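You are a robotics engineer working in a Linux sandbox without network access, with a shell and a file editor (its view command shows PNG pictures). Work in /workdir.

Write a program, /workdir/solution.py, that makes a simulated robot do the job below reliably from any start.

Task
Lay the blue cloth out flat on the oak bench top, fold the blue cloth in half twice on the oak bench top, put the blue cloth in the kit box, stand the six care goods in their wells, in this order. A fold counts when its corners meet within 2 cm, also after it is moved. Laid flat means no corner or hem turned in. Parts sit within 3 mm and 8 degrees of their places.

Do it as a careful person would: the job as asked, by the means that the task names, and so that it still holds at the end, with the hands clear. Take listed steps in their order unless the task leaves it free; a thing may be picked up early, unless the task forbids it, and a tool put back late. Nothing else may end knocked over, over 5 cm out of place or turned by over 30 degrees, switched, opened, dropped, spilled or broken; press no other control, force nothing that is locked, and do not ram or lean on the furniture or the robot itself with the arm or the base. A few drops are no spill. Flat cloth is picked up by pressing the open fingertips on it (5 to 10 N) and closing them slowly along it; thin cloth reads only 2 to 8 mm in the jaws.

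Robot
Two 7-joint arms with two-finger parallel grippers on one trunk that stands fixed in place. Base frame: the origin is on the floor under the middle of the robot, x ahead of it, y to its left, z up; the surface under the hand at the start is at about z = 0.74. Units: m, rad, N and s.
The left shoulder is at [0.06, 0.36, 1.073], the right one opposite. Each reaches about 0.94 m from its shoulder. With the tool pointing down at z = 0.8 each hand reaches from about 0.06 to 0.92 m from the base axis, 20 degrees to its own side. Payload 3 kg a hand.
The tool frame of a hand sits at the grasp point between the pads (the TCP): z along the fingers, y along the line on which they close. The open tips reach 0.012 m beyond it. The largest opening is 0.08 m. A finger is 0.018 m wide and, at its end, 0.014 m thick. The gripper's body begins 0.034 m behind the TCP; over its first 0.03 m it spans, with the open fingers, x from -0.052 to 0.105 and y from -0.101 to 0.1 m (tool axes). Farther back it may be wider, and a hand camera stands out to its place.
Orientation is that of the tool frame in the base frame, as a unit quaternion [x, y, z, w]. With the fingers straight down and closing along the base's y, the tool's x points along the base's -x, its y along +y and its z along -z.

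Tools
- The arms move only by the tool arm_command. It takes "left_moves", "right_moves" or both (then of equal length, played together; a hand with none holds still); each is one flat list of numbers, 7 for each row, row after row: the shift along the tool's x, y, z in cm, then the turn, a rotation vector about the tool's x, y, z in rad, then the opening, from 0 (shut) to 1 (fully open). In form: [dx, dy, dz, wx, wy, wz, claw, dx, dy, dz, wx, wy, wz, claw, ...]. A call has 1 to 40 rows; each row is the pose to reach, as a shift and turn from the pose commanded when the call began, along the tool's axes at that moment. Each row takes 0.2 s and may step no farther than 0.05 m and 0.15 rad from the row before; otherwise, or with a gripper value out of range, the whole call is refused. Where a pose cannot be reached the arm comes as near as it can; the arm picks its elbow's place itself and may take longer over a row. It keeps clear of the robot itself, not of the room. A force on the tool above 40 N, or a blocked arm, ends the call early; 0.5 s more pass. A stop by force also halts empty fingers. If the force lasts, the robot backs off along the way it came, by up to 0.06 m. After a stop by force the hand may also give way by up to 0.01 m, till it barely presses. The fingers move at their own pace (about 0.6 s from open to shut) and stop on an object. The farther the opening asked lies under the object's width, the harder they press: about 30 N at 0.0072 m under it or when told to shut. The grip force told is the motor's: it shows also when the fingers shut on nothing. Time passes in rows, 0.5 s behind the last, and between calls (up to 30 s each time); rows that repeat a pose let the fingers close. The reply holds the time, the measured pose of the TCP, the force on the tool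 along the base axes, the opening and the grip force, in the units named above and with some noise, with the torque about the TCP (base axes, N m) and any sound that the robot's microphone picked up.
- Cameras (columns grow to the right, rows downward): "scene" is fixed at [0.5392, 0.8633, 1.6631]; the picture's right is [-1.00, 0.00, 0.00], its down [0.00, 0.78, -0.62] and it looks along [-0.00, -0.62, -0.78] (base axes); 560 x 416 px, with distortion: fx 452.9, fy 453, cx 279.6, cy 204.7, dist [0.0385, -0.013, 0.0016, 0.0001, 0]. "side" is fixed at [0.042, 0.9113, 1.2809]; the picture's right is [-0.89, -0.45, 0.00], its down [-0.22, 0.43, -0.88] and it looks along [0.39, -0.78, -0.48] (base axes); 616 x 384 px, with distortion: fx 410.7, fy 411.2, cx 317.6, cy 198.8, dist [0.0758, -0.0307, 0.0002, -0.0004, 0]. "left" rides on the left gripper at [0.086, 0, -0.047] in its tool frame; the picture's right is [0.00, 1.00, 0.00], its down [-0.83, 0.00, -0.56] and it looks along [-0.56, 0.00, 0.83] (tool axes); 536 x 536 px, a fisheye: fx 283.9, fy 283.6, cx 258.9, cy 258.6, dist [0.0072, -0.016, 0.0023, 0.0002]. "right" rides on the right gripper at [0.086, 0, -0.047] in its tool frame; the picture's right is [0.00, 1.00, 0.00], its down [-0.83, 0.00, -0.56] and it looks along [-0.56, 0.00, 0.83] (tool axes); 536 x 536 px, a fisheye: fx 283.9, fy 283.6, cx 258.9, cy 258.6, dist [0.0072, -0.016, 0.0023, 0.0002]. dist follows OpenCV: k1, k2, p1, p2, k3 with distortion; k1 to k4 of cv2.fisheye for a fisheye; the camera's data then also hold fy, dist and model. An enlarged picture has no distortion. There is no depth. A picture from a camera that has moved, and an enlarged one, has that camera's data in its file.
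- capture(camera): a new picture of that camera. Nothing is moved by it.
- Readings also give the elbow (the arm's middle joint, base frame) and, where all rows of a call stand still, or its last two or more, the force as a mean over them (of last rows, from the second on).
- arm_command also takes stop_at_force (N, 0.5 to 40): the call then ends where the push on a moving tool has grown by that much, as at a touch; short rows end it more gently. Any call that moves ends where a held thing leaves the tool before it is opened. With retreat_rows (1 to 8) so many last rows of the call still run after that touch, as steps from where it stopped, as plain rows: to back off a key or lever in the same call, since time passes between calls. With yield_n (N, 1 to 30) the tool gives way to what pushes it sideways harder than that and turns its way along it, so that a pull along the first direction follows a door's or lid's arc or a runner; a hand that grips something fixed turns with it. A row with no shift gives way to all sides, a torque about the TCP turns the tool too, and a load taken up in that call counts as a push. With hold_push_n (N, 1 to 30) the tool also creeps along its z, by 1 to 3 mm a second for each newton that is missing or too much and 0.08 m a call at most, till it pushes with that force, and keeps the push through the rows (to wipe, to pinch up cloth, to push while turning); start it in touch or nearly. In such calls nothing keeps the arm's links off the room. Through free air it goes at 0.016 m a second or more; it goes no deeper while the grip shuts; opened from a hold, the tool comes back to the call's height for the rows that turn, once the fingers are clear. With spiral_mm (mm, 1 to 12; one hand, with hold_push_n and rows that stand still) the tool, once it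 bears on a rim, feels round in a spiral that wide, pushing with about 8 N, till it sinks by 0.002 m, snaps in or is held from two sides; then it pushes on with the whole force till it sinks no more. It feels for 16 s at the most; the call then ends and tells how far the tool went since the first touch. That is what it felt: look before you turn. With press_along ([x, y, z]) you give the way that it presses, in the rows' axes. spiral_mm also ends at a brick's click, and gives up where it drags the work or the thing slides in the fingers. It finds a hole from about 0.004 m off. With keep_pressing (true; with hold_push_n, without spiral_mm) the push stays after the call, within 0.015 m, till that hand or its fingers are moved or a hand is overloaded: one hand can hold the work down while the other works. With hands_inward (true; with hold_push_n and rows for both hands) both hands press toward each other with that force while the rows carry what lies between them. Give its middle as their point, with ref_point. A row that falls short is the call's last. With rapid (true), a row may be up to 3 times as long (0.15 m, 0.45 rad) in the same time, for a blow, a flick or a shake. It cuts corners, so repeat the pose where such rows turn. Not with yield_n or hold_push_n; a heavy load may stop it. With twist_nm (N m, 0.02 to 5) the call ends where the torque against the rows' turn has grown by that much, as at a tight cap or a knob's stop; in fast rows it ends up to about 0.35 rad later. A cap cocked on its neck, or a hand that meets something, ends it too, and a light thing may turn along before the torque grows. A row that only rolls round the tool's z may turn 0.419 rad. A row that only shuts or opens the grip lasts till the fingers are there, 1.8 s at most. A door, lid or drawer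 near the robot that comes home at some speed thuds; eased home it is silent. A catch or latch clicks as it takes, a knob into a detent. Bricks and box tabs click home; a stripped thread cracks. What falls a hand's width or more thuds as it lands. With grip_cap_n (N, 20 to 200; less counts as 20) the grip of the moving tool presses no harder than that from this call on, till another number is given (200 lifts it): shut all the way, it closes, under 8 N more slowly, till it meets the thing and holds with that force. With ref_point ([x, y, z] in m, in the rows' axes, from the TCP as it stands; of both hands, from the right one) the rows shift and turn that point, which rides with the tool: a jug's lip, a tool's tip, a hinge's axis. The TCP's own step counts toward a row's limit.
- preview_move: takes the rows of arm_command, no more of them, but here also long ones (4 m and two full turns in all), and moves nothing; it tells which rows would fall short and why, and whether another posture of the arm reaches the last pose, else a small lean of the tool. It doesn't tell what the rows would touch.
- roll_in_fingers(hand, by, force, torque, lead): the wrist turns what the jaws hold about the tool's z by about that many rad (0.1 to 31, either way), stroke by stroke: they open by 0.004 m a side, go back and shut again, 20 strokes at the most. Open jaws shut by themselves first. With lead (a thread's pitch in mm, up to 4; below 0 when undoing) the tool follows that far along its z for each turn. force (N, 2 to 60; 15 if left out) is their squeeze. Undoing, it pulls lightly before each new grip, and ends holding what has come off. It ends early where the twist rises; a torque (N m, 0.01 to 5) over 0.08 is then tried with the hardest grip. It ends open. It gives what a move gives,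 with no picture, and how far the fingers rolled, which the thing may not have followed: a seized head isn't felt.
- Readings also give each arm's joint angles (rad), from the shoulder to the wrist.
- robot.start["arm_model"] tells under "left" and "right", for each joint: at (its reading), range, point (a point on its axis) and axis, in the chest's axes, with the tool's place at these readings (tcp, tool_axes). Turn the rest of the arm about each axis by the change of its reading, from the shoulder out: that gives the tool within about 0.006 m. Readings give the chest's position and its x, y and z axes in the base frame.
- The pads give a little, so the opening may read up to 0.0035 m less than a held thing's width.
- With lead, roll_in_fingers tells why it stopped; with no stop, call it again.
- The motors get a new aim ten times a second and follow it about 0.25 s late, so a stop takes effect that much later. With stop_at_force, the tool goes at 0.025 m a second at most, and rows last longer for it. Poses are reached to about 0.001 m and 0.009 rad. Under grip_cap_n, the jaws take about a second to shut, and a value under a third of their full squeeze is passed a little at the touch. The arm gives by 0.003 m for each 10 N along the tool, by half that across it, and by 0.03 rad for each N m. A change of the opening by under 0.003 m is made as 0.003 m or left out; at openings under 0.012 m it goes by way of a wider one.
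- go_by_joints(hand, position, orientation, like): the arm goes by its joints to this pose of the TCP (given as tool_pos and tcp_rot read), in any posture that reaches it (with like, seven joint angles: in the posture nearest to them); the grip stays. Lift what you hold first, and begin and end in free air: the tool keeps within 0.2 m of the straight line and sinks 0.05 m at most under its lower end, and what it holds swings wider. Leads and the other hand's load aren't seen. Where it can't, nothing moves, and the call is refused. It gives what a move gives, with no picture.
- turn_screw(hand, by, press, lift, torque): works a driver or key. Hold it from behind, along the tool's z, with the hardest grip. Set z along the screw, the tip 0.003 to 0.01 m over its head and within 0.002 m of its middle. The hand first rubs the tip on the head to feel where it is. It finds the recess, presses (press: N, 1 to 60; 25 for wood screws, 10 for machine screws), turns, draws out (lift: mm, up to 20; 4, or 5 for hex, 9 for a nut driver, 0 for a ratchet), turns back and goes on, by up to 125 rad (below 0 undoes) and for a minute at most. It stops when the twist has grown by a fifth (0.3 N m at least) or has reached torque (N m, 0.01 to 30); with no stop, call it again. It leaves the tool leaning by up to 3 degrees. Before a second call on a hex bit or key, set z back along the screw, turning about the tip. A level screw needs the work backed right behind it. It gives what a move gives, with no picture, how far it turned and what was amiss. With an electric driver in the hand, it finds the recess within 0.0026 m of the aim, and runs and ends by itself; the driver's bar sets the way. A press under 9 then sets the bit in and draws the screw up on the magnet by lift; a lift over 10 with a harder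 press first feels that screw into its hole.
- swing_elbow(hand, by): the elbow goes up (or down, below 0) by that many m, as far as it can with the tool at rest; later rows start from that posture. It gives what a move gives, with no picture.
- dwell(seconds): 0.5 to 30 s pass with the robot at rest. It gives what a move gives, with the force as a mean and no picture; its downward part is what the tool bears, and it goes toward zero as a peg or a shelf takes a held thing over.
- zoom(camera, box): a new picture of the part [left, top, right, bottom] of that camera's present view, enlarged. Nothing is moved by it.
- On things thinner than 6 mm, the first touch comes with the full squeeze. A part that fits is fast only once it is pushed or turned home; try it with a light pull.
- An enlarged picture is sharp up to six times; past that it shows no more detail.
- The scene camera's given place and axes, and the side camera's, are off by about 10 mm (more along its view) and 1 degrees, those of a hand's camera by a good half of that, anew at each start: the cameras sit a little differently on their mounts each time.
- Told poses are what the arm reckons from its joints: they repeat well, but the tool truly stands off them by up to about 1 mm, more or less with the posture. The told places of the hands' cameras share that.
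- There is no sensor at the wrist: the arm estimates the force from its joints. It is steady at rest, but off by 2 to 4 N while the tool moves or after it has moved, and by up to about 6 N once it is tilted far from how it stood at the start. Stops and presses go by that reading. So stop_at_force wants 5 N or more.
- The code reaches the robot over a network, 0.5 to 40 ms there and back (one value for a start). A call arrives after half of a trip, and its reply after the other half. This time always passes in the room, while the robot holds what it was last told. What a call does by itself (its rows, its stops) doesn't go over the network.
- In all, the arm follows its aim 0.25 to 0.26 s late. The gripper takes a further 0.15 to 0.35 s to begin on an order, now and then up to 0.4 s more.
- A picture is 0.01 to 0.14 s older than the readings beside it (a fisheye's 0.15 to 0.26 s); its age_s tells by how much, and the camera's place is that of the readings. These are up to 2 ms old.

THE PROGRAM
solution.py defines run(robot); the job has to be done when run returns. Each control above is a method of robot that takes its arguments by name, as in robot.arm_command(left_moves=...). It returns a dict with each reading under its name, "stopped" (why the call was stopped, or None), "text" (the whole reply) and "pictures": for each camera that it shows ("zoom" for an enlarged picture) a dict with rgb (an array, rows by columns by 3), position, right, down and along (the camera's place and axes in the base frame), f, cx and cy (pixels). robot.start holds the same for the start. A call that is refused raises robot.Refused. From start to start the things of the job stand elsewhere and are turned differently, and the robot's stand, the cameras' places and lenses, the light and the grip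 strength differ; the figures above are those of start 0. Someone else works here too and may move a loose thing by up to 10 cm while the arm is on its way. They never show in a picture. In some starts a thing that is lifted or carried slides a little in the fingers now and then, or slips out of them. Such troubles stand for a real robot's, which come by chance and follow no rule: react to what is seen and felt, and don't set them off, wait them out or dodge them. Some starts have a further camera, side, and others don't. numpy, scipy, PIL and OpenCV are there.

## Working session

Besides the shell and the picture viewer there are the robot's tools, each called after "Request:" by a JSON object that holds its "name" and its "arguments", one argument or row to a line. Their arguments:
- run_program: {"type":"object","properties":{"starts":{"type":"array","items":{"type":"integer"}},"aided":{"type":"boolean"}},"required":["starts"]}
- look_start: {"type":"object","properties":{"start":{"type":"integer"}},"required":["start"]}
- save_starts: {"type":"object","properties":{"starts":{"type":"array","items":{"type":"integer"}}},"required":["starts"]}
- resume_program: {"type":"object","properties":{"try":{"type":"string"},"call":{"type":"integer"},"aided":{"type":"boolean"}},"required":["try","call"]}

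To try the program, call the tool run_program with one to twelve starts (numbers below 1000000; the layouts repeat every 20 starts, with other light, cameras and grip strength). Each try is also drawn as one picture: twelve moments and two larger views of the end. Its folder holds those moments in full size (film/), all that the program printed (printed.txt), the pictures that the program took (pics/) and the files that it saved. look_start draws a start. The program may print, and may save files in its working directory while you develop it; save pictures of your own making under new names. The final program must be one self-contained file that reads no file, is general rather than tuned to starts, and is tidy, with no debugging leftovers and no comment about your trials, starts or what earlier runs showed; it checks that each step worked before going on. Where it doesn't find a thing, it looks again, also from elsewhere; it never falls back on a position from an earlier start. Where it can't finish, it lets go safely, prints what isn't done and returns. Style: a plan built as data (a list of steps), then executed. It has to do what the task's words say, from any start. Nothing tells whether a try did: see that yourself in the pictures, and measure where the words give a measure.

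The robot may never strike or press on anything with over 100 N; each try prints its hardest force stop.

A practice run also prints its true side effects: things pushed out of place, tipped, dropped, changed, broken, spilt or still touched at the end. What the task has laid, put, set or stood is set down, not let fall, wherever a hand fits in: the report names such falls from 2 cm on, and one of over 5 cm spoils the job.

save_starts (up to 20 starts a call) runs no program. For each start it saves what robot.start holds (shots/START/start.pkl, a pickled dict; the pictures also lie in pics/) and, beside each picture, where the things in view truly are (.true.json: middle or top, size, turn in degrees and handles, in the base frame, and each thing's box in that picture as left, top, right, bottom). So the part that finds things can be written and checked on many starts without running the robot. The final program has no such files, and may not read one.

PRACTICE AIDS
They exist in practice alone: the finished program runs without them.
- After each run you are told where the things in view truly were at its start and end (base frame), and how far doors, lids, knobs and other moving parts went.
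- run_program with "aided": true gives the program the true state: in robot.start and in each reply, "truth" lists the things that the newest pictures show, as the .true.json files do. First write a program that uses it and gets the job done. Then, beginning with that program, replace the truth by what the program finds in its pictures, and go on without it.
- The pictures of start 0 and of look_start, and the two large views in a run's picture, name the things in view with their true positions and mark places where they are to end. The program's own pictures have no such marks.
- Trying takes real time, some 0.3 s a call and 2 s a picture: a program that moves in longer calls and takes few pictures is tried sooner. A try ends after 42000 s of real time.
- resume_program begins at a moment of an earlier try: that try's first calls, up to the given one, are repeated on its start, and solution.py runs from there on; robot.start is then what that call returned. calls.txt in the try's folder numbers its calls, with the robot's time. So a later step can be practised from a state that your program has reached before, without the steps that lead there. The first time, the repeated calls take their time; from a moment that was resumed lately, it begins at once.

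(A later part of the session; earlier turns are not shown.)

View /workdir/v/s.png

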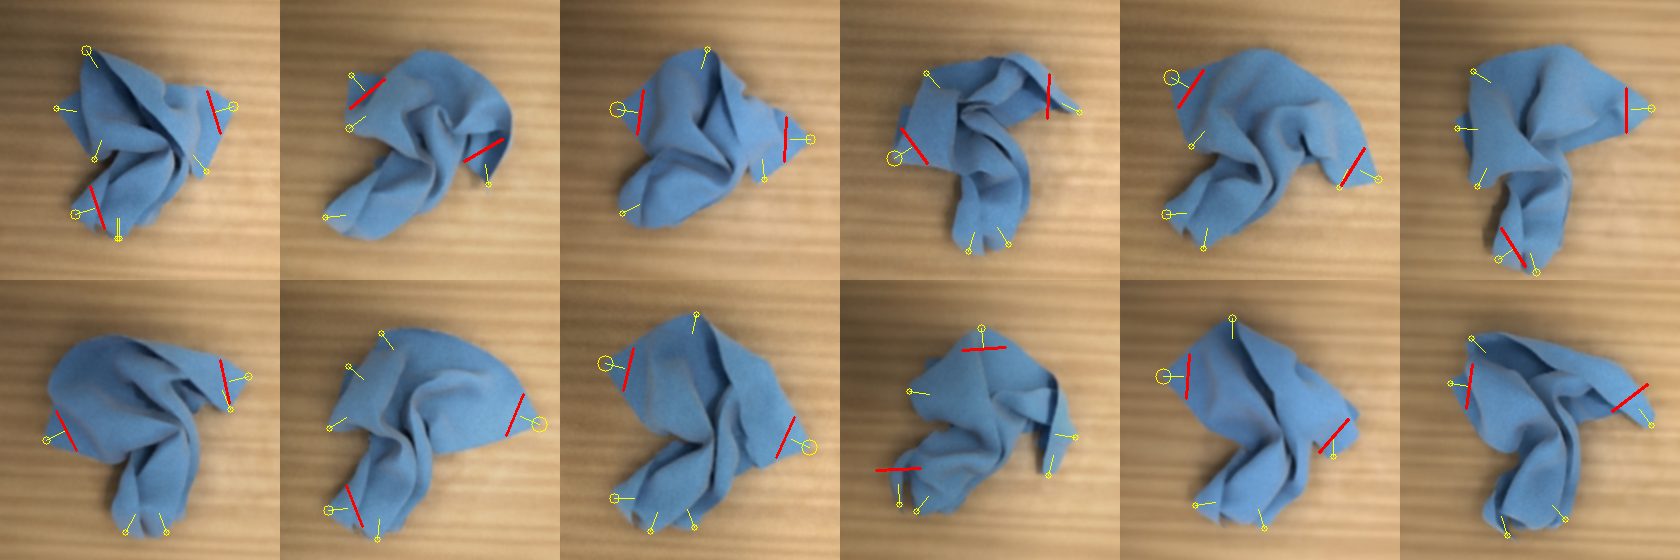

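Request:
{"name": "run_program", "arguments": {
  "starts": [0,1,2,3,4,5,7,8,11,12,13,16],
  "aided": true
}}

```text
start 0: the program ran to its end; ended at 196 s after 122 calls; force stops 0; side effects: none; picture: runs/008_start0/film.png
truly, at the start (base frame, m): blue cloth middle [0.616, 0.327, 0.76], its own corners [[0.531, 0.369, 0.746], [0.606, 0.312, 0.741], [0.586, 0.267, 0.743], [0.659, 0.414, 0.741]], 24% lying open; oak bench top top [0.69, -0.04, 0.74], turned -90.0 degrees; kit box top [0.6, -0.218, 0.744], turned -90.0 degrees; teal wash bottle middle [0.465, -0.134, 0.775], turned -50.0 degrees; yellow wax stick middle [0.522, -0.01, 0.768], turned 143.0 degrees; pink polish jar middle [0.406, -0.254, 0.761], turned -122.0 degrees; red dusting brush middle [0.379, -0.425, 0.768], turned 6.0 degrees; green silk reel middle [0.481, -0.507, 0.763], turned 149.0 degrees; purple pearl vial middle [0.374, -0.196, 0.765], turned 101.0 degrees; navy kit box middle [0.6, -0.27, 0.753], turned -90.0 degrees; purple seed bead jar middle [0.975, 0.28, 0.782], turned -81.0 degrees
truly, at the end (base frame, m): blue cloth middle [0.551, 0.083, 0.744], its own corners [[0.451, -0.063, 0.741], [0.69, -0.054, 0.741], [0.687, 0.22, 0.749], [0.403, 0.215, 0.745]], 88% lying open; oak bench top top [0.69, -0.04, 0.74], turned -90.0 degrees; kit box top [0.6, -0.218, 0.744], turned -90.0 degrees; teal wash bottle middle [0.77, -0.37, 0.775], turned -80.0 degrees; yellow wax stick middle [0.608, -0.489, 0.768], turned 92.0 degrees; pink polish jar middle [0.406, -0.254, 0.761], turned -122.0 degrees; red dusting brush middle [0.379, -0.425, 0.768], turned 6.0 degrees; green silk reel middle [0.481, -0.507, 0.763], turned 149.0 degrees; purple pearl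 vial middle [0.374, -0.196, 0.765], turned 101.0 degrees; navy kit box middle [0.6, -0.27, 0.753], turned -90.0 degrees

start 1: the program ran to its end; ended at 171 s after 107 calls; force stops 1, the hardest at 40 N; side effects: none; picture: runs/008_start1/film.png
truly, at the start (base frame, m): blue cloth middle [0.677, 0.166, 0.76], its own corners [[0.602, 0.236, 0.744], [0.647, 0.173, 0.743], [0.642, 0.098, 0.772], [0.762, 0.228, 0.741]], 25% lying open; oak bench top top [0.74, -0.14, 0.74], turned -90.0 degrees; kit box top [0.65, -0.318, 0.744], turned -90.0 degrees; teal wash bottle middle [0.498, -0.26, 0.775], turned -16.0 degrees; yellow wax stick middle [0.443, -0.365, 0.768], turned 30.0 degrees; pink polish jar middle [0.594, -0.109, 0.761], turned 7.0 degrees; red dusting brush middle [0.512, -0.447, 0.768], turned 33.0 degrees; green silk reel middle [0.418, -0.279, 0.763], turned 161.0 degrees; purple pearl vial middle [0.568, -0.182, 0.765], turned 167.0 degrees; navy kit box middle [0.65, -0.37, 0.753], turned -90.0 degrees
truly, at the end (base frame, m): blue cloth middle [0.583, 0.067, 0.746], its own corners [[0.717, 0.208, 0.742], [0.467, 0.178, 0.759], [0.483, -0.081, 0.754], [0.709, -0.052, 0.744]], 75% lying open; oak bench top top [0.74, -0.14, 0.74], turned -90.0 degrees; kit box top [0.65, -0.318, 0.744], turned -90.0 degrees; teal wash bottle middle [0.498, -0.26, 0.775], turned -16.0 degrees; yellow wax stick middle [0.443, -0.365, 0.768], turned 30.0 degrees; pink polish jar middle [0.509, -0.562, 0.761], turned -42.0 degrees; red dusting brush middle [0.512, -0.447, 0.768], turned 33.0 degrees; green silk reel middle [0.418, -0.279, 0.763], turned 161.0 degrees; purple pearl vial middle [0.568, -0.182, 0.765], turned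 167.0 degrees; navy kit box middle [0.65, -0.37, 0.753], turned -90.0 degrees

start 2: the program ran to its end; ended at 136 s after 85 calls; force stops 0; side effects: none; picture: runs/008_start2/film.png
truly, at the start (base frame, m): blue cloth middle [0.53, 0.279, 0.759], its own corners [[0.459, 0.334, 0.76], [0.521, 0.277, 0.74], [0.5, 0.222, 0.742], [0.576, 0.364, 0.741]], 26% lying open; oak bench top top [0.59, -0.09, 0.74], turned -90.0 degrees; kit box top [0.5, -0.268, 0.744], turned -90.0 degrees; teal wash bottle middle [0.283, -0.321, 0.775], turned 44.0 degrees; yellow wax stick middle [0.377, -0.058, 0.768], turned -34.0 degrees; pink polish jar middle [0.299, -0.205, 0.761], turned 108.0 degrees; red dusting brush middle [0.355, -0.404, 0.768], turned 11.0 degrees; green silk reel middle [0.36, -0.578, 0.763], turned 87.0 degrees; purple pearl vial middle [0.33, -0.513, 0.765], turned -81.0 degrees; navy kit box middle [0.5, -0.32, 0.753], turned -90.0 degrees
truly, at the end (base frame, m): blue cloth middle [0.491, 0.076, 0.744], its own corners [[0.549, -0.077, 0.741], [0.556, -0.055, 0.746], [0.537, 0.225, 0.741], [0.567, 0.21, 0.744]], 49% lying open; oak bench top top [0.59, -0.09, 0.74], turned -90.0 degrees; kit box top [0.5, -0.268, 0.744], turned -90.0 degrees; teal wash bottle middle [0.283, -0.321, 0.775], turned 44.0 degrees; yellow wax stick middle [0.502, -0.539, 0.768], turned -100.0 degrees; pink polish jar middle [0.299, -0.205, 0.761], turned 108.0 degrees; red dusting brush middle [0.355, -0.404, 0.768], turned 11.0 degrees; green silk reel middle [0.36, -0.578, 0.763], turned 87.0 degrees; purple pearl vial middle [0.33, -0.513, 0.765], turned -81.0 degrees; navy kit box middle [0.5, -0.32, 0.753], turned -90.0 degrees

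start 3: the program ran to its end; ended at 140 s after 81 calls; force stops 0; side effects: none; picture: runs/008_start3/film.png
truly, at the start (base frame, m): blue cloth middle [0.566, 0.358, 0.76], its own corners [[0.463, 0.354, 0.749], [0.539, 0.319, 0.743], [0.6, 0.264, 0.757], [0.611, 0.438, 0.741]], 25% lying open; oak bench top top [0.69, 0.01, 0.74], turned -90.0 degrees; kit box top [0.6, -0.168, 0.744], turned -90.0 degrees; teal wash bottle middle [0.383, -0.354, 0.775], turned 135.0 degrees; yellow wax stick middle [0.533, -0.441, 0.768], turned 7.0 degrees; pink polish jar middle [0.516, 0.053, 0.761], turned -88.0 degrees; red dusting brush middle [0.371, -0.238, 0.768], turned -4.0 degrees; green silk reel middle [0.455, -0.262, 0.763], turned 111.0 degrees; purple pearl vial middle [0.405, -0.305, 0.765], turned -14.0 degrees; navy kit box middle [0.6, -0.22, 0.753], turned -90.0 degrees
truly, at the end (base frame, m): blue cloth middle [0.624, 0.12, 0.747], its own corners [[0.675, -0.02, 0.743], [0.589, 0.106, 0.741], [0.68, 0.313, 0.75], [0.504, 0.145, 0.745]], 42% lying open; oak bench top top [0.69, 0.01, 0.74], turned -90.0 degrees; kit box top [0.6, -0.168, 0.744], turned -90.0 degrees; teal wash bottle middle [0.383, -0.354, 0.775], turned 135.0 degrees; yellow wax stick middle [0.533, -0.441, 0.768], turned 7.0 degrees; pink polish jar middle [0.65, -0.44, 0.761], turned -138.0 degrees; red dusting brush middle [0.371, -0.238, 0.768], turned -4.0 degrees; green silk reel middle [0.455, -0.262, 0.763], turned 111.0 degrees; purple pearl vial middle [0.405, -0.305, 0.765], turned -14.0 degrees; navy kit box middle [0.6, -0.22, 0.753], turned -90.0 degrees

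start 4: the program ran to its end; ended at 194 s after 120 calls; force stops 0; side effects: none; picture: runs/008_start4/film.png
truly, at the start (base frame, m): blue cloth middle [0.604, 0.157, 0.759], its own corners [[0.535, 0.229, 0.755], [0.58, 0.163, 0.741], [0.575, 0.091, 0.745], [0.69, 0.21, 0.741]], 29% lying open; oak bench top top [0.74, -0.09, 0.74], turned -90.0 degrees; kit box top [0.65, -0.268, 0.744], turned -90.0 degrees; teal wash bottle middle [0.471, -0.191, 0.775], turned -63.0 degrees; yellow wax stick middle [0.48, -0.312, 0.768], turned 83.0 degrees; pink polish jar middle [0.446, -0.111, 0.761], turned -118.0 degrees; red dusting brush middle [0.457, -0.486, 0.768], turned 1.0 degrees; green silk reel middle [0.466, -0.379, 0.763], turned -96.0 degrees; purple pearl vial middle [0.526, -0.042, 0.765], turned 79.0 degrees; navy kit box middle [0.65, -0.32, 0.753], turned -90.0 degrees; purple seed bead jar middle [1.025, 0.23, 0.782], turned -81.0 degrees; green seed bead jar middle [1.035, 0.32, 0.782], turned -90.0 degrees
truly, at the end (base frame, m): blue cloth middle [0.609, 0.086, 0.748], its own corners [[0.449, -0.009, 0.745], [0.713, -0.048, 0.746], [0.717, 0.211, 0.741], [0.508, 0.171, 0.748]], 61% lying open; oak bench top top [0.74, -0.09, 0.74], turned -90.0 degrees; kit box top [0.65, -0.268, 0.744], turned -90.0 degrees; teal wash bottle middle [0.471, -0.191, 0.775], turned -63.0 degrees; yellow wax stick middle [0.48, -0.312, 0.768], turned 83.0 degrees; pink polish jar middle [0.59, -0.542, 0.761], turned 156.0 degrees; red dusting brush middle [0.457, -0.486, 0.768], turned 1.0 degrees; green silk reel middle [0.466, -0.379, 0.763], turned -96.0 degrees; purple pearl vial middle [0.711, -0.542, 0.765], turned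 30.0 degrees; navy kit box middle [0.65, -0.32, 0.753], turned -90.0 degrees

start 5: the program ran to its end; ended at 181 s after 106 calls; force stops 0; side effects: none; picture: runs/008_start5/film.png
truly, at the start (base frame, m): blue cloth middle [0.547, 0.423, 0.757], its own corners [[0.471, 0.487, 0.746], [0.535, 0.417, 0.74], [0.527, 0.293, 0.741], [0.634, 0.503, 0.741]], 32% lying open; oak bench top top [0.64, 0.06, 0.74], turned -90.0 degrees; kit box top [0.55, -0.118, 0.744], turned -90.0 degrees; teal wash bottle middle [0.33, -0.331, 0.775], turned 81.0 degrees; yellow wax stick middle [0.417, -0.362, 0.768], turned 157.0 degrees; pink polish jar middle [0.388, -0.159, 0.761], turned -132.0 degrees; red dusting brush middle [0.49, -0.429, 0.768], turned 26.0 degrees; green silk reel middle [0.33, -0.229, 0.763], turned 24.0 degrees; purple pearl vial middle [0.412, 0.035, 0.765], turned -66.0 degrees; navy kit box middle [0.55, -0.17, 0.753], turned -90.0 degrees
truly, at the end (base frame, m): blue cloth middle [0.507, 0.163, 0.745], its own corners [[0.375, 0.299, 0.751], [0.385, 0.043, 0.765], [0.604, 0.022, 0.741], [0.635, 0.296, 0.741]], 82% lying open; oak bench top top [0.64, 0.06, 0.74], turned -90.0 degrees; kit box top [0.55, -0.118, 0.744], turned -90.0 degrees; teal wash bottle middle [0.33, -0.331, 0.775], turned 81.0 degrees; yellow wax stick middle [0.417, -0.362, 0.768], turned 157.0 degrees; pink polish jar middle [0.388, -0.159, 0.761], turned -132.0 degrees; red dusting brush middle [0.49, -0.429, 0.768], turned 26.0 degrees; green silk reel middle [0.33, -0.229, 0.763], turned 24.0 degrees; purple pearl vial middle [0.609, -0.388, 0.765], turned -117.0 degrees; navy kit box middle [0.55, -0.17, 0.753], turned -90.0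 degrees

start 7: the program ran to its end; ended at 170 s after 109 calls; force stops 0; side effects: none; picture: runs/008_start7/film.png
truly, at the start (base frame, m): blue cloth middle [0.534, 0.314, 0.757], its own corners [[0.43, 0.328, 0.745], [0.517, 0.303, 0.741], [0.589, 0.198, 0.742], [0.58, 0.395, 0.741]], 30% lying open; oak bench top top [0.59, -0.09, 0.74], turned -90.0 degrees; kit box top [0.5, -0.268, 0.744], turned -90.0 degrees; teal wash bottle middle [0.292, -0.108, 0.775], turned 39.0 degrees; yellow wax stick middle [0.282, -0.403, 0.768], turned 43.0 degrees; pink polish jar middle [0.32, -0.32, 0.761], turned 63.0 degrees; red dusting brush middle [0.402, -0.496, 0.768], turned 13.0 degrees; green silk reel middle [0.301, -0.252, 0.763], turned 32.0 degrees; purple pearl vial middle [0.361, -0.07, 0.765], turned -60.0 degrees; navy kit box middle [0.5, -0.32, 0.753], turned -90.0 degrees; purple seed bead jar middle [0.875, 0.23, 0.782], turned -81.0 degrees; green seed bead jar middle [0.885, 0.32, 0.782], turned -90.0 degrees; orange seed bead jar middle [0.87, 0.41, 0.782], turned -99.0 degrees
truly, at the end (base frame, m): blue cloth middle [0.504, 0.098, 0.745], its own corners [[0.63, 0.231, 0.757], [0.382, 0.234, 0.747], [0.383, -0.041, 0.741], [0.59, -0.004, 0.741]], 77% lying open; oak bench top top [0.59, -0.09, 0.74], turned -90.0 degrees; kit box top [0.5, -0.268, 0.744], turned -90.0 degrees; teal wash bottle middle [0.663, -0.428, 0.775], turned -14.0 degrees; yellow wax stick middle [0.282, -0.403, 0.768], turned 43.0 degrees; pink polish jar middle [0.32, -0.32, 0.761], turned 63.0 degrees; red dusting brush middle [0.402, -0.496, 0.768], turned 13.0 degrees; green silk reel middle [0.301, -0.252, 0.763], turned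 32.0 degrees; purple pearl vial middle [0.5, -0.539, 0.765], turned -149.0 degrees; purple seed bead jar middle [0.875, 0.23, 0.782], turned -81.0 degrees; green seed bead jar middle [0.885, 0.32, 0.782], turned -90.0 degrees; orange seed bead jar middle [0.87, 0.41, 0.782], turned -99.0 degrees

start 8: the program ran to its end; ended at 168 s after 115 calls; force stops 2, the hardest at 130 N; side effects: none; picture: runs/008_start8/film.png
truly, at the start (base frame, m): blue cloth middle [0.451, 0.435, 0.758], its own corners [[0.351, 0.44, 0.751], [0.434, 0.422, 0.741], [0.473, 0.364, 0.755], [0.446, 0.542, 0.741]], 29% lying open; oak bench top top [0.54, 0.06, 0.74], turned -90.0 degrees; kit box top [0.45, -0.118, 0.744], turned -90.0 degrees; teal wash bottle middle [0.269, 0.069, 0.775], turned 47.0 degrees; yellow wax stick middle [0.306, -0.005, 0.768], turned -146.0 degrees; pink polish jar middle [0.29, -0.191, 0.761], turned 88.0 degrees; red dusting brush middle [0.396, -0.369, 0.768], turned 3.0 degrees; green silk reel middle [0.315, -0.313, 0.763], turned 177.0 degrees; purple pearl vial middle [0.255, -0.276, 0.765], turned 146.0 degrees; navy kit box middle [0.45, -0.17, 0.753], turned -90.0 degrees
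truly, at the end (base frame, m): blue cloth middle [0.511, 0.185, 0.747], its own corners [[0.39, 0.049, 0.759], [0.654, 0.076, 0.745], [0.612, 0.297, 0.754], [0.39, 0.312, 0.741]], 69% lying open; oak bench top top [0.54, 0.06, 0.74], turned -90.0 degrees; kit box top [0.45, -0.118, 0.744], turned -90.0 degrees; teal wash bottle middle [0.237, 0.057, 0.775], turned 57.0 degrees; yellow wax stick middle [0.876, 0.07, 0.75], turned -5.0 degrees; pink polish jar middle [0.29, -0.191, 0.761], turned 88.0 degrees; red dusting brush middle [0.396, -0.369, 0.768], turned 3.0 degrees; green silk reel middle [0.315, -0.313, 0.763], turned 177.0 degrees; purple pearl vial middle [0.255, -0.276, 0.765], turned 146.0 degrees; navy kit box middle [0.45, -0.17, 0.753], turned -90.0 degrees

start 11: the program ran to its end; ended at 162 s after 101 calls; force stops 1, the hardest at 42 N; side effects: none; picture: runs/008_start11/film.png
truly, at the start (base frame, m): blue cloth middle [0.533, 0.17, 0.757], its own corners [[0.439, 0.212, 0.746], [0.51, 0.169, 0.742], [0.549, 0.03, 0.742], [0.609, 0.223, 0.741]], 31% lying open; oak bench top top [0.64, -0.14, 0.74], turned -90.0 degrees; kit box top [0.55, -0.318, 0.744], turned -90.0 degrees; teal wash bottle middle [0.34, -0.265, 0.775], turned -128.0 degrees; yellow wax stick middle [0.326, -0.553, 0.768], turned -123.0 degrees; pink polish jar middle [0.409, -0.449, 0.761], turned 142.0 degrees; red dusting brush middle [0.374, -0.387, 0.768], turned -31.0 degrees; green silk reel middle [0.375, -0.648, 0.763], turned -165.0 degrees; purple pearl vial middle [0.455, -0.073, 0.765], turned -166.0 degrees; navy kit box middle [0.55, -0.37, 0.753], turned -90.0 degrees; purple seed bead jar middle [0.925, 0.18, 0.782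], turned -81.0 degrees; green seed bead jar middle [0.935, 0.27, 0.782], turned -90.0 degrees
truly, at the end (base frame, m): blue cloth middle [0.51, 0.073, 0.745], its own corners [[0.636, -0.068, 0.751], [0.615, 0.181, 0.751], [0.38, 0.211, 0.752], [0.387, -0.053, 0.759]], 83% lying open; oak bench top top [0.64, -0.14, 0.74], turned -90.0 degrees; kit box top [0.55, -0.318, 0.744], turned -90.0 degrees; teal wash bottle middle [0.34, -0.265, 0.775], turned -128.0 degrees; yellow wax stick middle [0.326, -0.553, 0.768], turned -123.0 degrees; pink polish jar middle [0.409, -0.449, 0.761], turned 142.0 degrees; red dusting brush middle [0.374, -0.387, 0.768], turned -31.0 degrees; green silk reel middle [0.375, -0.648, 0.763], turned -165.0 degrees; purple pearl vial middle [0.496, -0.591, 0.765], turned 131.0 degrees; navy kit box middle [0.55, -0.37, 0.753], turned -90.0 degrees

start 12: the program ran to its end; ended at 182 s after 112 calls; force stops 0; side effects: none; picture: runs/008_start12/film.png
truly, at the start (base frame, m): blue cloth middle [0.696, 0.382, 0.759], its own corners [[0.611, 0.443, 0.751], [0.672, 0.391, 0.741], [0.667, 0.324, 0.753], [0.773, 0.479, 0.741]], 32% lying open; oak bench top top [0.79, 0.01, 0.74], turned -90.0 degrees; kit box top [0.7, -0.168, 0.744], turned -90.0 degrees; teal wash bottle middle [0.643, 0.089, 0.775], turned 47.0 degrees; yellow wax stick middle [0.518, -0.219, 0.768], turned 27.0 degrees; pink polish jar middle [0.568, -0.428, 0.761], turned 144.0 degrees; red dusting brush middle [0.514, -0.387, 0.768], turned 4.0 degrees; green silk reel middle [0.552, -0.097, 0.763], turned 155.0 degrees; purple pearl vial middle [0.483, -0.304, 0.765], turned -70.0 degrees; navy kit box middle [0.7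, -0.22, 0.753], turned -90.0 degrees
truly, at the end (base frame, m): blue cloth middle [0.604, 0.12, 0.744], its own corners [[0.467, 0.252, 0.75], [0.474, -0.025, 0.744], [0.736, -0.009, 0.754], [0.716, 0.249, 0.741]], 88% lying open; oak bench top top [0.79, 0.01, 0.74], turned -90.0 degrees; kit box top [0.7, -0.168, 0.744], turned -90.0 degrees; teal wash bottle middle [0.574, -0.319, 0.775], turned 14.0 degrees; yellow wax stick middle [0.518, -0.219, 0.768], turned 27.0 degrees; pink polish jar middle [0.568, -0.428, 0.761], turned 144.0 degrees; red dusting brush middle [0.514, -0.387, 0.768], turned 4.0 degrees; green silk reel middle [0.709, -0.439, 0.763], turned 120.0 degrees; purple pearl vial middle [0.483, -0.304, 0.765], turned -70.0 degrees; navy kit box middle [0.7, -0.22, 0.753], turned -90.0 degrees

start 13: the program ran to its end; ended at 150 s after 92 calls; force stops 0; side effects: none; picture: runs/008_start13/film.png
truly, at the start (base frame, m): blue cloth middle [0.685, 0.319, 0.758], its own corners [[0.607, 0.379, 0.76], [0.66, 0.32, 0.741], [0.645, 0.234, 0.742], [0.757, 0.397, 0.742]], 29% lying open; oak bench top top [0.79, -0.04, 0.74], turned -90.0 degrees; kit box top [0.7, -0.218, 0.744], turned -90.0 degrees; teal wash bottle middle [0.534, -0.465, 0.775], turned 65.0 degrees; yellow wax stick middle [0.46, -0.355, 0.768], turned 57.0 degrees; pink polish jar middle [0.53, -0.217, 0.761], turned 150.0 degrees; red dusting brush middle [0.492, -0.405, 0.768], turned -17.0 degrees; green silk reel middle [0.546, -0.378, 0.763], turned -158.0 degrees; purple pearl vial middle [0.55, -0.116, 0.765], turned -31.0 degrees; navy kit box middle [0.7, -0.27, 0.753], turned -90.0 degrees
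truly, at the end (base frame, m): blue cloth middle [0.56, 0.077, 0.743], its own corners [[0.622, 0.212, 0.741], [0.617, -0.062, 0.741], [0.629, -0.061, 0.75], [0.627, 0.221, 0.741]], 48% lying open; oak bench top top [0.79, -0.04, 0.74], turned -90.0 degrees; kit box top [0.7, -0.218, 0.744], turned -90.0 degrees; teal wash bottle middle [0.534, -0.465, 0.775], turned 65.0 degrees; yellow wax stick middle [0.46, -0.355, 0.768], turned 57.0 degrees; pink polish jar middle [0.53, -0.217, 0.761], turned 150.0 degrees; red dusting brush middle [0.492, -0.405, 0.768], turned -17.0 degrees; green silk reel middle [0.546, -0.378, 0.763], turned -158.0 degrees; purple pearl vial middle [0.649, -0.491, 0.765], turned -48.0 degrees; navy kit box middle [0.7, -0.27, 0.753], turned -90.0 degrees

start 16: the program ran to its end; ended at 137 s after 78 calls; force stops 0; side effects: none; picture: runs/008_start16/film.png
truly, at the start (base frame, m): blue cloth middle [0.58, 0.122, 0.759], its own corners [[0.49, 0.161, 0.746], [0.555, 0.113, 0.741], [0.558, 0.06, 0.741], [0.643, 0.226, 0.742]], 28% lying open; oak bench top top [0.64, -0.19, 0.74], turned -90.0 degrees; kit box top [0.55, -0.368, 0.744], turned -90.0 degrees; teal wash bottle middle [0.397, -0.269, 0.775], turned -92.0 degrees; yellow wax stick middle [0.33, -0.369, 0.768], turned 71.0 degrees; pink polish jar middle [0.39, -0.493, 0.761], turned 126.0 degrees; red dusting brush middle [0.488, -0.602, 0.768], turned -29.0 degrees; green silk reel middle [0.382, -0.63, 0.763], turned -2.0 degrees; purple pearl vial middle [0.423, -0.76, 0.765], turned -21.0 degrees; navy kit box middle [0.55, -0.42, 0.753], turned -90.0 degrees
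truly, at the end (base frame, m): blue cloth middle [0.489, 0.076, 0.743], its own corners [[0.551, -0.069, 0.741], [0.557, -0.062, 0.741], [0.557, 0.221, 0.747], [0.553, 0.218, 0.741]], 49% lying open; oak bench top top [0.64, -0.19, 0.74], turned -90.0 degrees; kit box top [0.55, -0.368, 0.744], turned -90.0 degrees; teal wash bottle middle [0.397, -0.269, 0.775], turned -92.0 degrees; yellow wax stick middle [0.33, -0.369, 0.768], turned 71.0 degrees; pink polish jar middle [0.39, -0.493, 0.761], turned 126.0 degrees; red dusting brush middle [0.488, -0.602, 0.768], turned -29.0 degrees; green silk reel middle [0.382, -0.63, 0.763], turned -2.0 degrees; purple pearl vial middle [0.423, -0.76, 0.765], turned -21.0 degrees; navy kit box middle [0.55, -0.42, 0.753], turned -90.0 degrees
```

```bash
cd /workdir && ls && wc -l src/*.py dev/*.py && cat src/a_core.py
```

```text
build.sh
cam.py
dev
kin.py
lg.sh
mounts6.pkl
off.py
pics
runs
sh2.py
sheet.py
shots
solution.py
src
start0
sumstarts.py
t1.py
t10.py
t11.py
t2.py
t3.py
t4.py
t5.py
t6.py
t7.py
t8.py
t9.py
v
  322 src/a_core.py
   63 src/b_bench.py
  119 src/c_find.py
   69 src/d_shape.py
  138 src/e_room.py
  164 src/f_goods.py
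  245 src/g_cloth.py
   19 dev/e1.py
   16 dev/e2.py
   64 dev/e3.py
   42 dev/e4.py
   18 dev/e5.py
   22 dev/e6.py
   43 dev/e7.py
   19 dev/goods_test.py
   39 dev/hooks.py
  120 dev/lib.py
 1522 total
"""Spread a cloth, fold it twice, put it in the kit box and stand six care goods in their wells."""
from collections import namedtuple
from itertools import combinations, permutations, product

import cv2
import numpy as np
from scipy.optimize import least_squares
from scipy.spatial.transform import Rotation

HANDS = ("left", "right")
SHOULDER = {"left": np.array([0.06, 0.36, 1.073]), "right": np.array([0.06, -0.36, 1.073])}
SIDE = {"left": 1, "right": -1}
BENCH_Z = 0.74
TIP = 0.012                     # the fingertips reach this far beyond the TCP
FULL_GAP = 0.08
CLEAR_Z = 0.90                  # a TCP this high passes over everything on the bench
CAMERA_ON_TOOL = np.array([0.086, 0.0, -0.047])

# yaw: the way the hand's camera faces; lean: the way the fingers point (rad); gap: jaw opening
Pose = namedtuple("Pose", "x y z yaw lean_x lean_y gap", defaults=(0.0, 0.0, 0.0, FULL_GAP))


class Trouble(Exception):
    """A motion or a step did not come out as planned."""


# ---------------------------------------------------------------- geometry

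def unit(angle):
    return np.array([np.cos(angle), np.sin(angle)])


def heading(v):
    return float(np.arctan2(v[1], v[0]))


def norm(v):
    return np.linalg.norm(v, axis=-1)


def wrap(angle, centre=0.0, period=2 * np.pi):
    return (angle - centre + period / 2) % period - period / 2 + centre


def turned(v, angle):
    return np.asarray(v) @ np.array([unit(angle), unit(angle + np.pi / 2)])


def at_height(xy, z):
    xy = np.asarray(xy, float)
    return np.concatenate([xy, np.broadcast_to(z, xy.shape[:-1])[..., None]], -1)


def xy_of(pose):
    return np.array(pose[:2])


def shifted(pose, by, dz=0.0):
    return pose._replace(x=pose.x + by[0], y=pose.y + by[1], z=pose.z + dz)


def rotation_of(pose):
    return (Rotation.from_rotvec([pose.lean_y, -pose.lean_x, 0])
            * Rotation.from_euler("z", pose.yaw) * Rotation.from_quat([0, 1, 0, 0]))


def middle_yaw(hand, xy):
    """The yaw at which the last joint is in the middle of its range."""
    return heading(np.asarray(xy) - SHOULDER[hand][:2]) - SIDE[hand] * np.pi / 4


def wrist_of(hand, pose):
    """From the shoulder to the wrist, with the elbow up."""
    along = rotation_of(pose).apply([0, 0, 1])
    flange = np.array(pose[:3]) - 0.21 * along - SHOULDER[hand]
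    outward = at_height(unit(heading(flange)), 0.0)
    outward -= along * (outward @ along)
    return flange - 0.088 * outward / norm(outward)


def in_reach(hand, pose):
    return 0.222 < norm(wrist_of(hand, pose)) < 0.70 and abs(pose.yaw - middle_yaw(hand, pose[:2])) < 2.65


def within_reach(hand, pose):
    """The pose, leant towards or away from the shoulder as little as it takes to reach it."""
    outward = unit(heading(xy_of(pose) - SHOULDER[hand][:2]))
    for lean in sorted(np.arange(-0.7, 0.9, 0.05), key=abs):
        leant = pose._replace(lean_x=pose.lean_x + lean * outward[0], lean_y=pose.lean_y + lean * outward[1])
        if 0.235 < norm(wrist_of(hand, leant)) < 0.69:
            return leant
    return pose


def arm_balls(hand, pose):
    """Balls that cover a hand and its forearm, as rows of x, y, z and radius."""
    on_tool = np.array([(0, y, -0.065, 0.04) for y in np.linspace(-0.07, 0.07, 5)]
                       + [(x, 0, -0.055, 0.027) for x in (-0.028, 0.05, 0.085)]
                       + [(0, 0, z, 0.055) for z in (-0.13, -0.17, -0.21, -0.25)])
    wrist = wrist_of(hand, pose)
    sag = np.sqrt(max(0.365 ** 2 - norm(wrist / 2) ** 2, 0.0))
    forearm = SHOULDER[hand] + np.linspace(wrist, 0.45 * wrist + [0, 0, sag], 8)
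    return np.vstack([np.c_[rotation_of(pose).apply(on_tool[:, :3]) + pose[:3], on_tool[:, 3]],
                      at_height(forearm, 0.07)])


def room_between(a, b):
    """The least room between two sets of balls."""
    return (norm(a[:, None, :3] - b[:, :3]) - a[:, 3:] - b[:, 3]).min()


def pitched(xy, z, yaw, pitch, gap=FULL_GAP):
    """A pose whose fingers lean about the line on which they close; above 0 away from the camera."""
    return Pose(*xy, z, yaw, *(pitch * unit(yaw)), gap)


def pitch_of(pose):
    return float(unit(pose.yaw) @ pose[4:6])


def hand_points(pose):
    """Points over the underside of a hand: fingers, body and camera."""
    fingers = [(x, side * (pose.gap / 2 + t * thick), z) for x in (-0.009, 0.009) for side in (-1, 1)
               for t in (0, 0.5, 1) for z, thick in ((TIP, 0.014), (-0.008, 0.014), (-0.022, 0.026))]
    body = list(product(np.linspace(-0.033, 0.033, 5), np.linspace(-0.103, 0.103, 14), [-0.034]))
    stalks = list(product([-0.052, 0.066, 0.085, 0.105], [-0.025, 0, 0.025], [-0.034]))
    wrist = [(*(0.06 * unit(a)), -0.12) for a in np.arange(8) * np.pi / 4]
    return rotation_of(pose).apply(fingers + body + stalks + wrist) + pose[:3]


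def clearance(pose, posts, walls):
    """The least room between a hand and the walls or upright posts (rows of x, y, radius, top)."""
    points = hand_points(pose)
    room = np.maximum(norm(points[:, None, :2] - posts[:, :2]) - posts[:, 2], points[:, 2:] - posts[:, 3])
    return min(room.min(initial=1.0), walls[0] - points[:, 0].max(), points[:, 1].min() - walls[1],
               points[:, 2].min(where=np.arange(len(points)) >= 36, initial=1.0) - BENCH_Z)


def view_pose(xy, yaw, height, lean=0.3):
    """The pose that puts the hand's camera at this height over xy, looking nearly straight down."""
    pose = pitched((0, 0), 0, yaw, -lean)
    x, y, z = at_height(xy, BENCH_Z + height) - rotation_of(pose).apply(CAMERA_ON_TOOL)
    return pose._replace(x=x, y=y, z=z)


# ---------------------------------------------------------------- cameras

OAK = np.array([190.0, 155.0, 110.0])


def balanced(rgb):
    """The picture, smoothed a little and scaled so that the bench top has its usual colour."""
    image = cv2.GaussianBlur(np.asarray(rgb, np.float32), (0, 0), 0.7)
    r, g, b = np.moveaxis(image, -1, 0)
    oak = (r > 50) & (r > g) & (g > 1.08 * b) & (r > 1.25 * b)
    gain = OAK / np.median(image[oak], axis=0) if oak.sum() > 500 else 1.0
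    return (image * gain).astype(np.float32)


def warmth(colour):
    """About 0.26 on oak, near 0 on grey things, below 0 on blue ones."""
    return (colour[..., 0] - colour[..., 2]) / (colour[..., 0] + colour[..., 2] + 10)


def largest_blob(mask):
    _, labels, stats, _ = cv2.connectedComponentsWithStats(mask.astype(np.uint8))
    return labels == 1 + np.argmax(stats[1:, cv2.CC_STAT_AREA]) if len(stats) > 1 else labels > 0


def outlines(mask, low, grain):
    """The outer outlines of a plan's mask, as places, with their areas."""
    found = cv2.findContours(mask.astype(np.uint8), cv2.RETR_EXTERNAL, cv2.CHAIN_APPROX_NONE)[0]
    return [(c[:, 0, ::-1] * grain + low, cv2.contourArea(c) * grain ** 2) for c in found]


class View:
    """A picture of a hand's fisheye camera, with the means to go between pixels and places."""

    def __init__(self, picture, mount=np.zeros(6)):
        self.picture = picture
        self.colour = balanced(picture["rgb"])
        self.focal = np.array([picture["f"], picture.get("fy", picture["f"])])
        self.centre = np.array([picture["cx"], picture["cy"]])
        self.lens = np.r_[picture["dist"][::-1], 1.0]
        self.remount(mount)

    def remount(self, mount):
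        """Corrects the told camera place by a shift and a turn, both in the camera's axes."""
        told = np.array([self.picture[k] for k in ("right", "down", "along")], float).T
        self.origin = np.array(self.picture["position"], float) + told @ mount[:3]
        self.axes = told @ Rotation.from_rotvec(mount[3:]).as_matrix()

    def pixels(self, points):
        d = (np.asarray(points, float) - self.origin) @ self.axes
        r = np.maximum(norm(d[..., :2]), 1e-9)
        angle = np.minimum(np.arctan2(r, d[..., 2]), 1.5)
        bent = angle * np.polyval(self.lens, angle ** 2)
        return self.centre + self.focal * d[..., :2] * (bent / r)[..., None]

    def rays(self, pixels):
        d = (np.asarray(pixels, float) - self.centre) / self.focal
        bent = np.maximum(norm(d), 1e-9)
        angle = bent
        for _ in range(5):
            angle = bent / np.polyval(self.lens, angle ** 2)
        return at_height(d * (np.sin(angle) / bent)[..., None], np.cos(angle)) @ self.axes.T

    def places(self, pixels, z):
        """Where the rays of these pixels meet the level plane at height z."""
        rays = self.rays(pixels)
        return self.origin[:2] + rays[..., :2] * (z - self.origin[2]) / np.minimum(rays[..., 2:], -1e-3)

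    def sample(self, image, points):
        """The values of an image-sized array at a two-dimensional array of points."""
        uv = self.pixels(points).astype(np.float32)
        return cv2.remap(image, uv[..., 0], uv[..., 1], cv2.INTER_LINEAR)

    def plan(self, low, high, z, grain):
        """The level plane at height z seen from above: cell [i, j] lies at low + grain * (i, j)."""
        grid = np.meshgrid(*(np.arange(a, b, grain) for a, b in zip(low, high)), indexing="ij")
        return self.sample(self.colour, at_height(np.stack(grid, -1), z))


# ---------------------------------------------------------------- arms

class Arms:
    """Moves the hands through poses given in the base frame and keeps the latest readings."""

    def __init__(self, robot):
        self.robot = robot
        self.readings = dict(robot.start)
        self.asked_gap = {h: FULL_GAP if self.gap(h) > FULL_GAP / 2 else 0.0 for h in HANDS}
        self.mount = {h: np.zeros(6) for h in HANDS}
        self.walls = (np.inf, -np.inf)          # x of the wall ahead, y of the wall on the right

    def call(self, control, **arguments):
        try:
            reply = getattr(self.robot, control)(**arguments)
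        except self.robot.Refused as refusal:
            raise Trouble(f"{control} was refused: {refusal}")
        self.readings.update(reply)
        return reply

    def gap(self, hand):
        return float(self.readings[hand + "_opening"])

    def force(self, hand):
        return np.array(self.readings[hand + "_force"], float)

    def pose(self, hand):
        position = self.readings[hand + "_tool_pos"]
        rotation = Rotation.from_quat(self.readings[hand + "_tcp_rot"])
        along = rotation.apply([0, 0, 1])
        lean = unit(heading(along)) * np.arctan2(norm(along[:2]), -along[2])
        upright = Rotation.from_rotvec([-lean[1], lean[0], 0]) * rotation
        yaw = wrap(heading(upright.apply([-1, 0, 0])), middle_yaw(hand, position[:2]))
        return Pose(*position, yaw, *lean, self.asked_gap[hand])

    def look(self, hand):
        return View(self.call("capture", camera=hand)["pictures"][hand], self.mount[hand])

    def rows(self, hand, poses):
        now = self.pose(hand)
        back = rotation_of(now).inv()
        return [round(float(v), 5) for p in poses
                for v in (*back.apply(np.subtract(p[:3], now[:3])) * 100,
                          *(back * rotation_of(p)).as_rotvec(), np.clip(p.gap / FULL_GAP, 0, 1))]

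    def move(self, ways, step=0.045, lead=0, rest=0, **options):
        """Takes each hand through its list of poses, together. Returns why it stopped, or None."""
        last = {h: self.pose(h) for h in ways}
        paths = {h: [last[h]] * lead for h in ways}
        for i in range(max(map(len, ways.values()))):
            goal = {h: way[min(i, len(way) - 1)] for h, way in ways.items()}
            change = {h: np.subtract(goal[h], last[h]) for h in ways}
            count = int(np.ceil(max(max(norm(c[:3]) / step, norm(c[3:6]) / 0.13) for c in change.values())))
            if count == 0 and (i == 0 or any(c[6] for c in change.values())):
                count = 1
            for h in ways:
                paths[h] += [Pose(*(last[h] + change[h] * (k + 1) / count))._replace(gap=goal[h].gap)
                             for k in range(count)]
            last = goal
        paths = {h: path + path[-1:] * rest for h, path in paths.items()}
        for i in range(0, max(map(len, paths.values())), 40):
            part = {h: path[i:i + 40] for h, path in paths.items()}
            reply = self.call("arm_command", **{h + "_moves": self.rows(h, part[h]) for h in ways}, **options)
            self.asked_gap.update({h: part[h][-1].gap for h in ways})
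            if reply["stopped"]:
                return reply["stopped"]
        return None

    def go(self, ways, **options):
        """Like move, but the hands have to arrive."""
        stopped = self.move(ways, **options)
        if stopped:
            raise Trouble(f"stopped on the way: {stopped}")
        for hand, way in ways.items():
            miss = np.subtract(self.pose(hand), way[-1])
            if norm(miss[:3]) > 0.015 or norm(miss[3:6]) > 0.15:
                raise Trouble(f"the {hand} hand fell short")

    def route(self, hand, goal):
        """Up, off the walls, round the shoulder rather than past it, and down to the goal."""
        def inside(pose):
            return pose._replace(x=min(pose.x, self.walls[0] - 0.14), y=max(pose.y, self.walls[1] + 0.14))

        start, end = (p._replace(z=max(p.z, CLEAR_Z)) for p in (self.pose(hand), goal))
        half = Pose(*np.add(inside(start), inside(end)) / 2)._replace(gap=goal.gap)
        out = [xy_of(p) - SHOULDER[hand][:2] for p in (half, start, end)]
        detour = max(0.0, min(0.36, (norm(out[1]) + norm(out[2])) / 2) - norm(out[0]))
        return [start, inside(start), shifted(half, unit(heading(out[0])) * detour), inside(end), end, goal]

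    def travel(self, goals, **options):
        self.go({h: self.route(h, goal) for h, goal in goals.items()}, **options)

    def set_gap(self, hands, gap, **options):
        self.move({h: [self.pose(h)._replace(gap=gap)] for h in hands}, **options)


def parked(hand):
    return Pose(0.42, 0.40 * SIDE[hand], 1.05)
```

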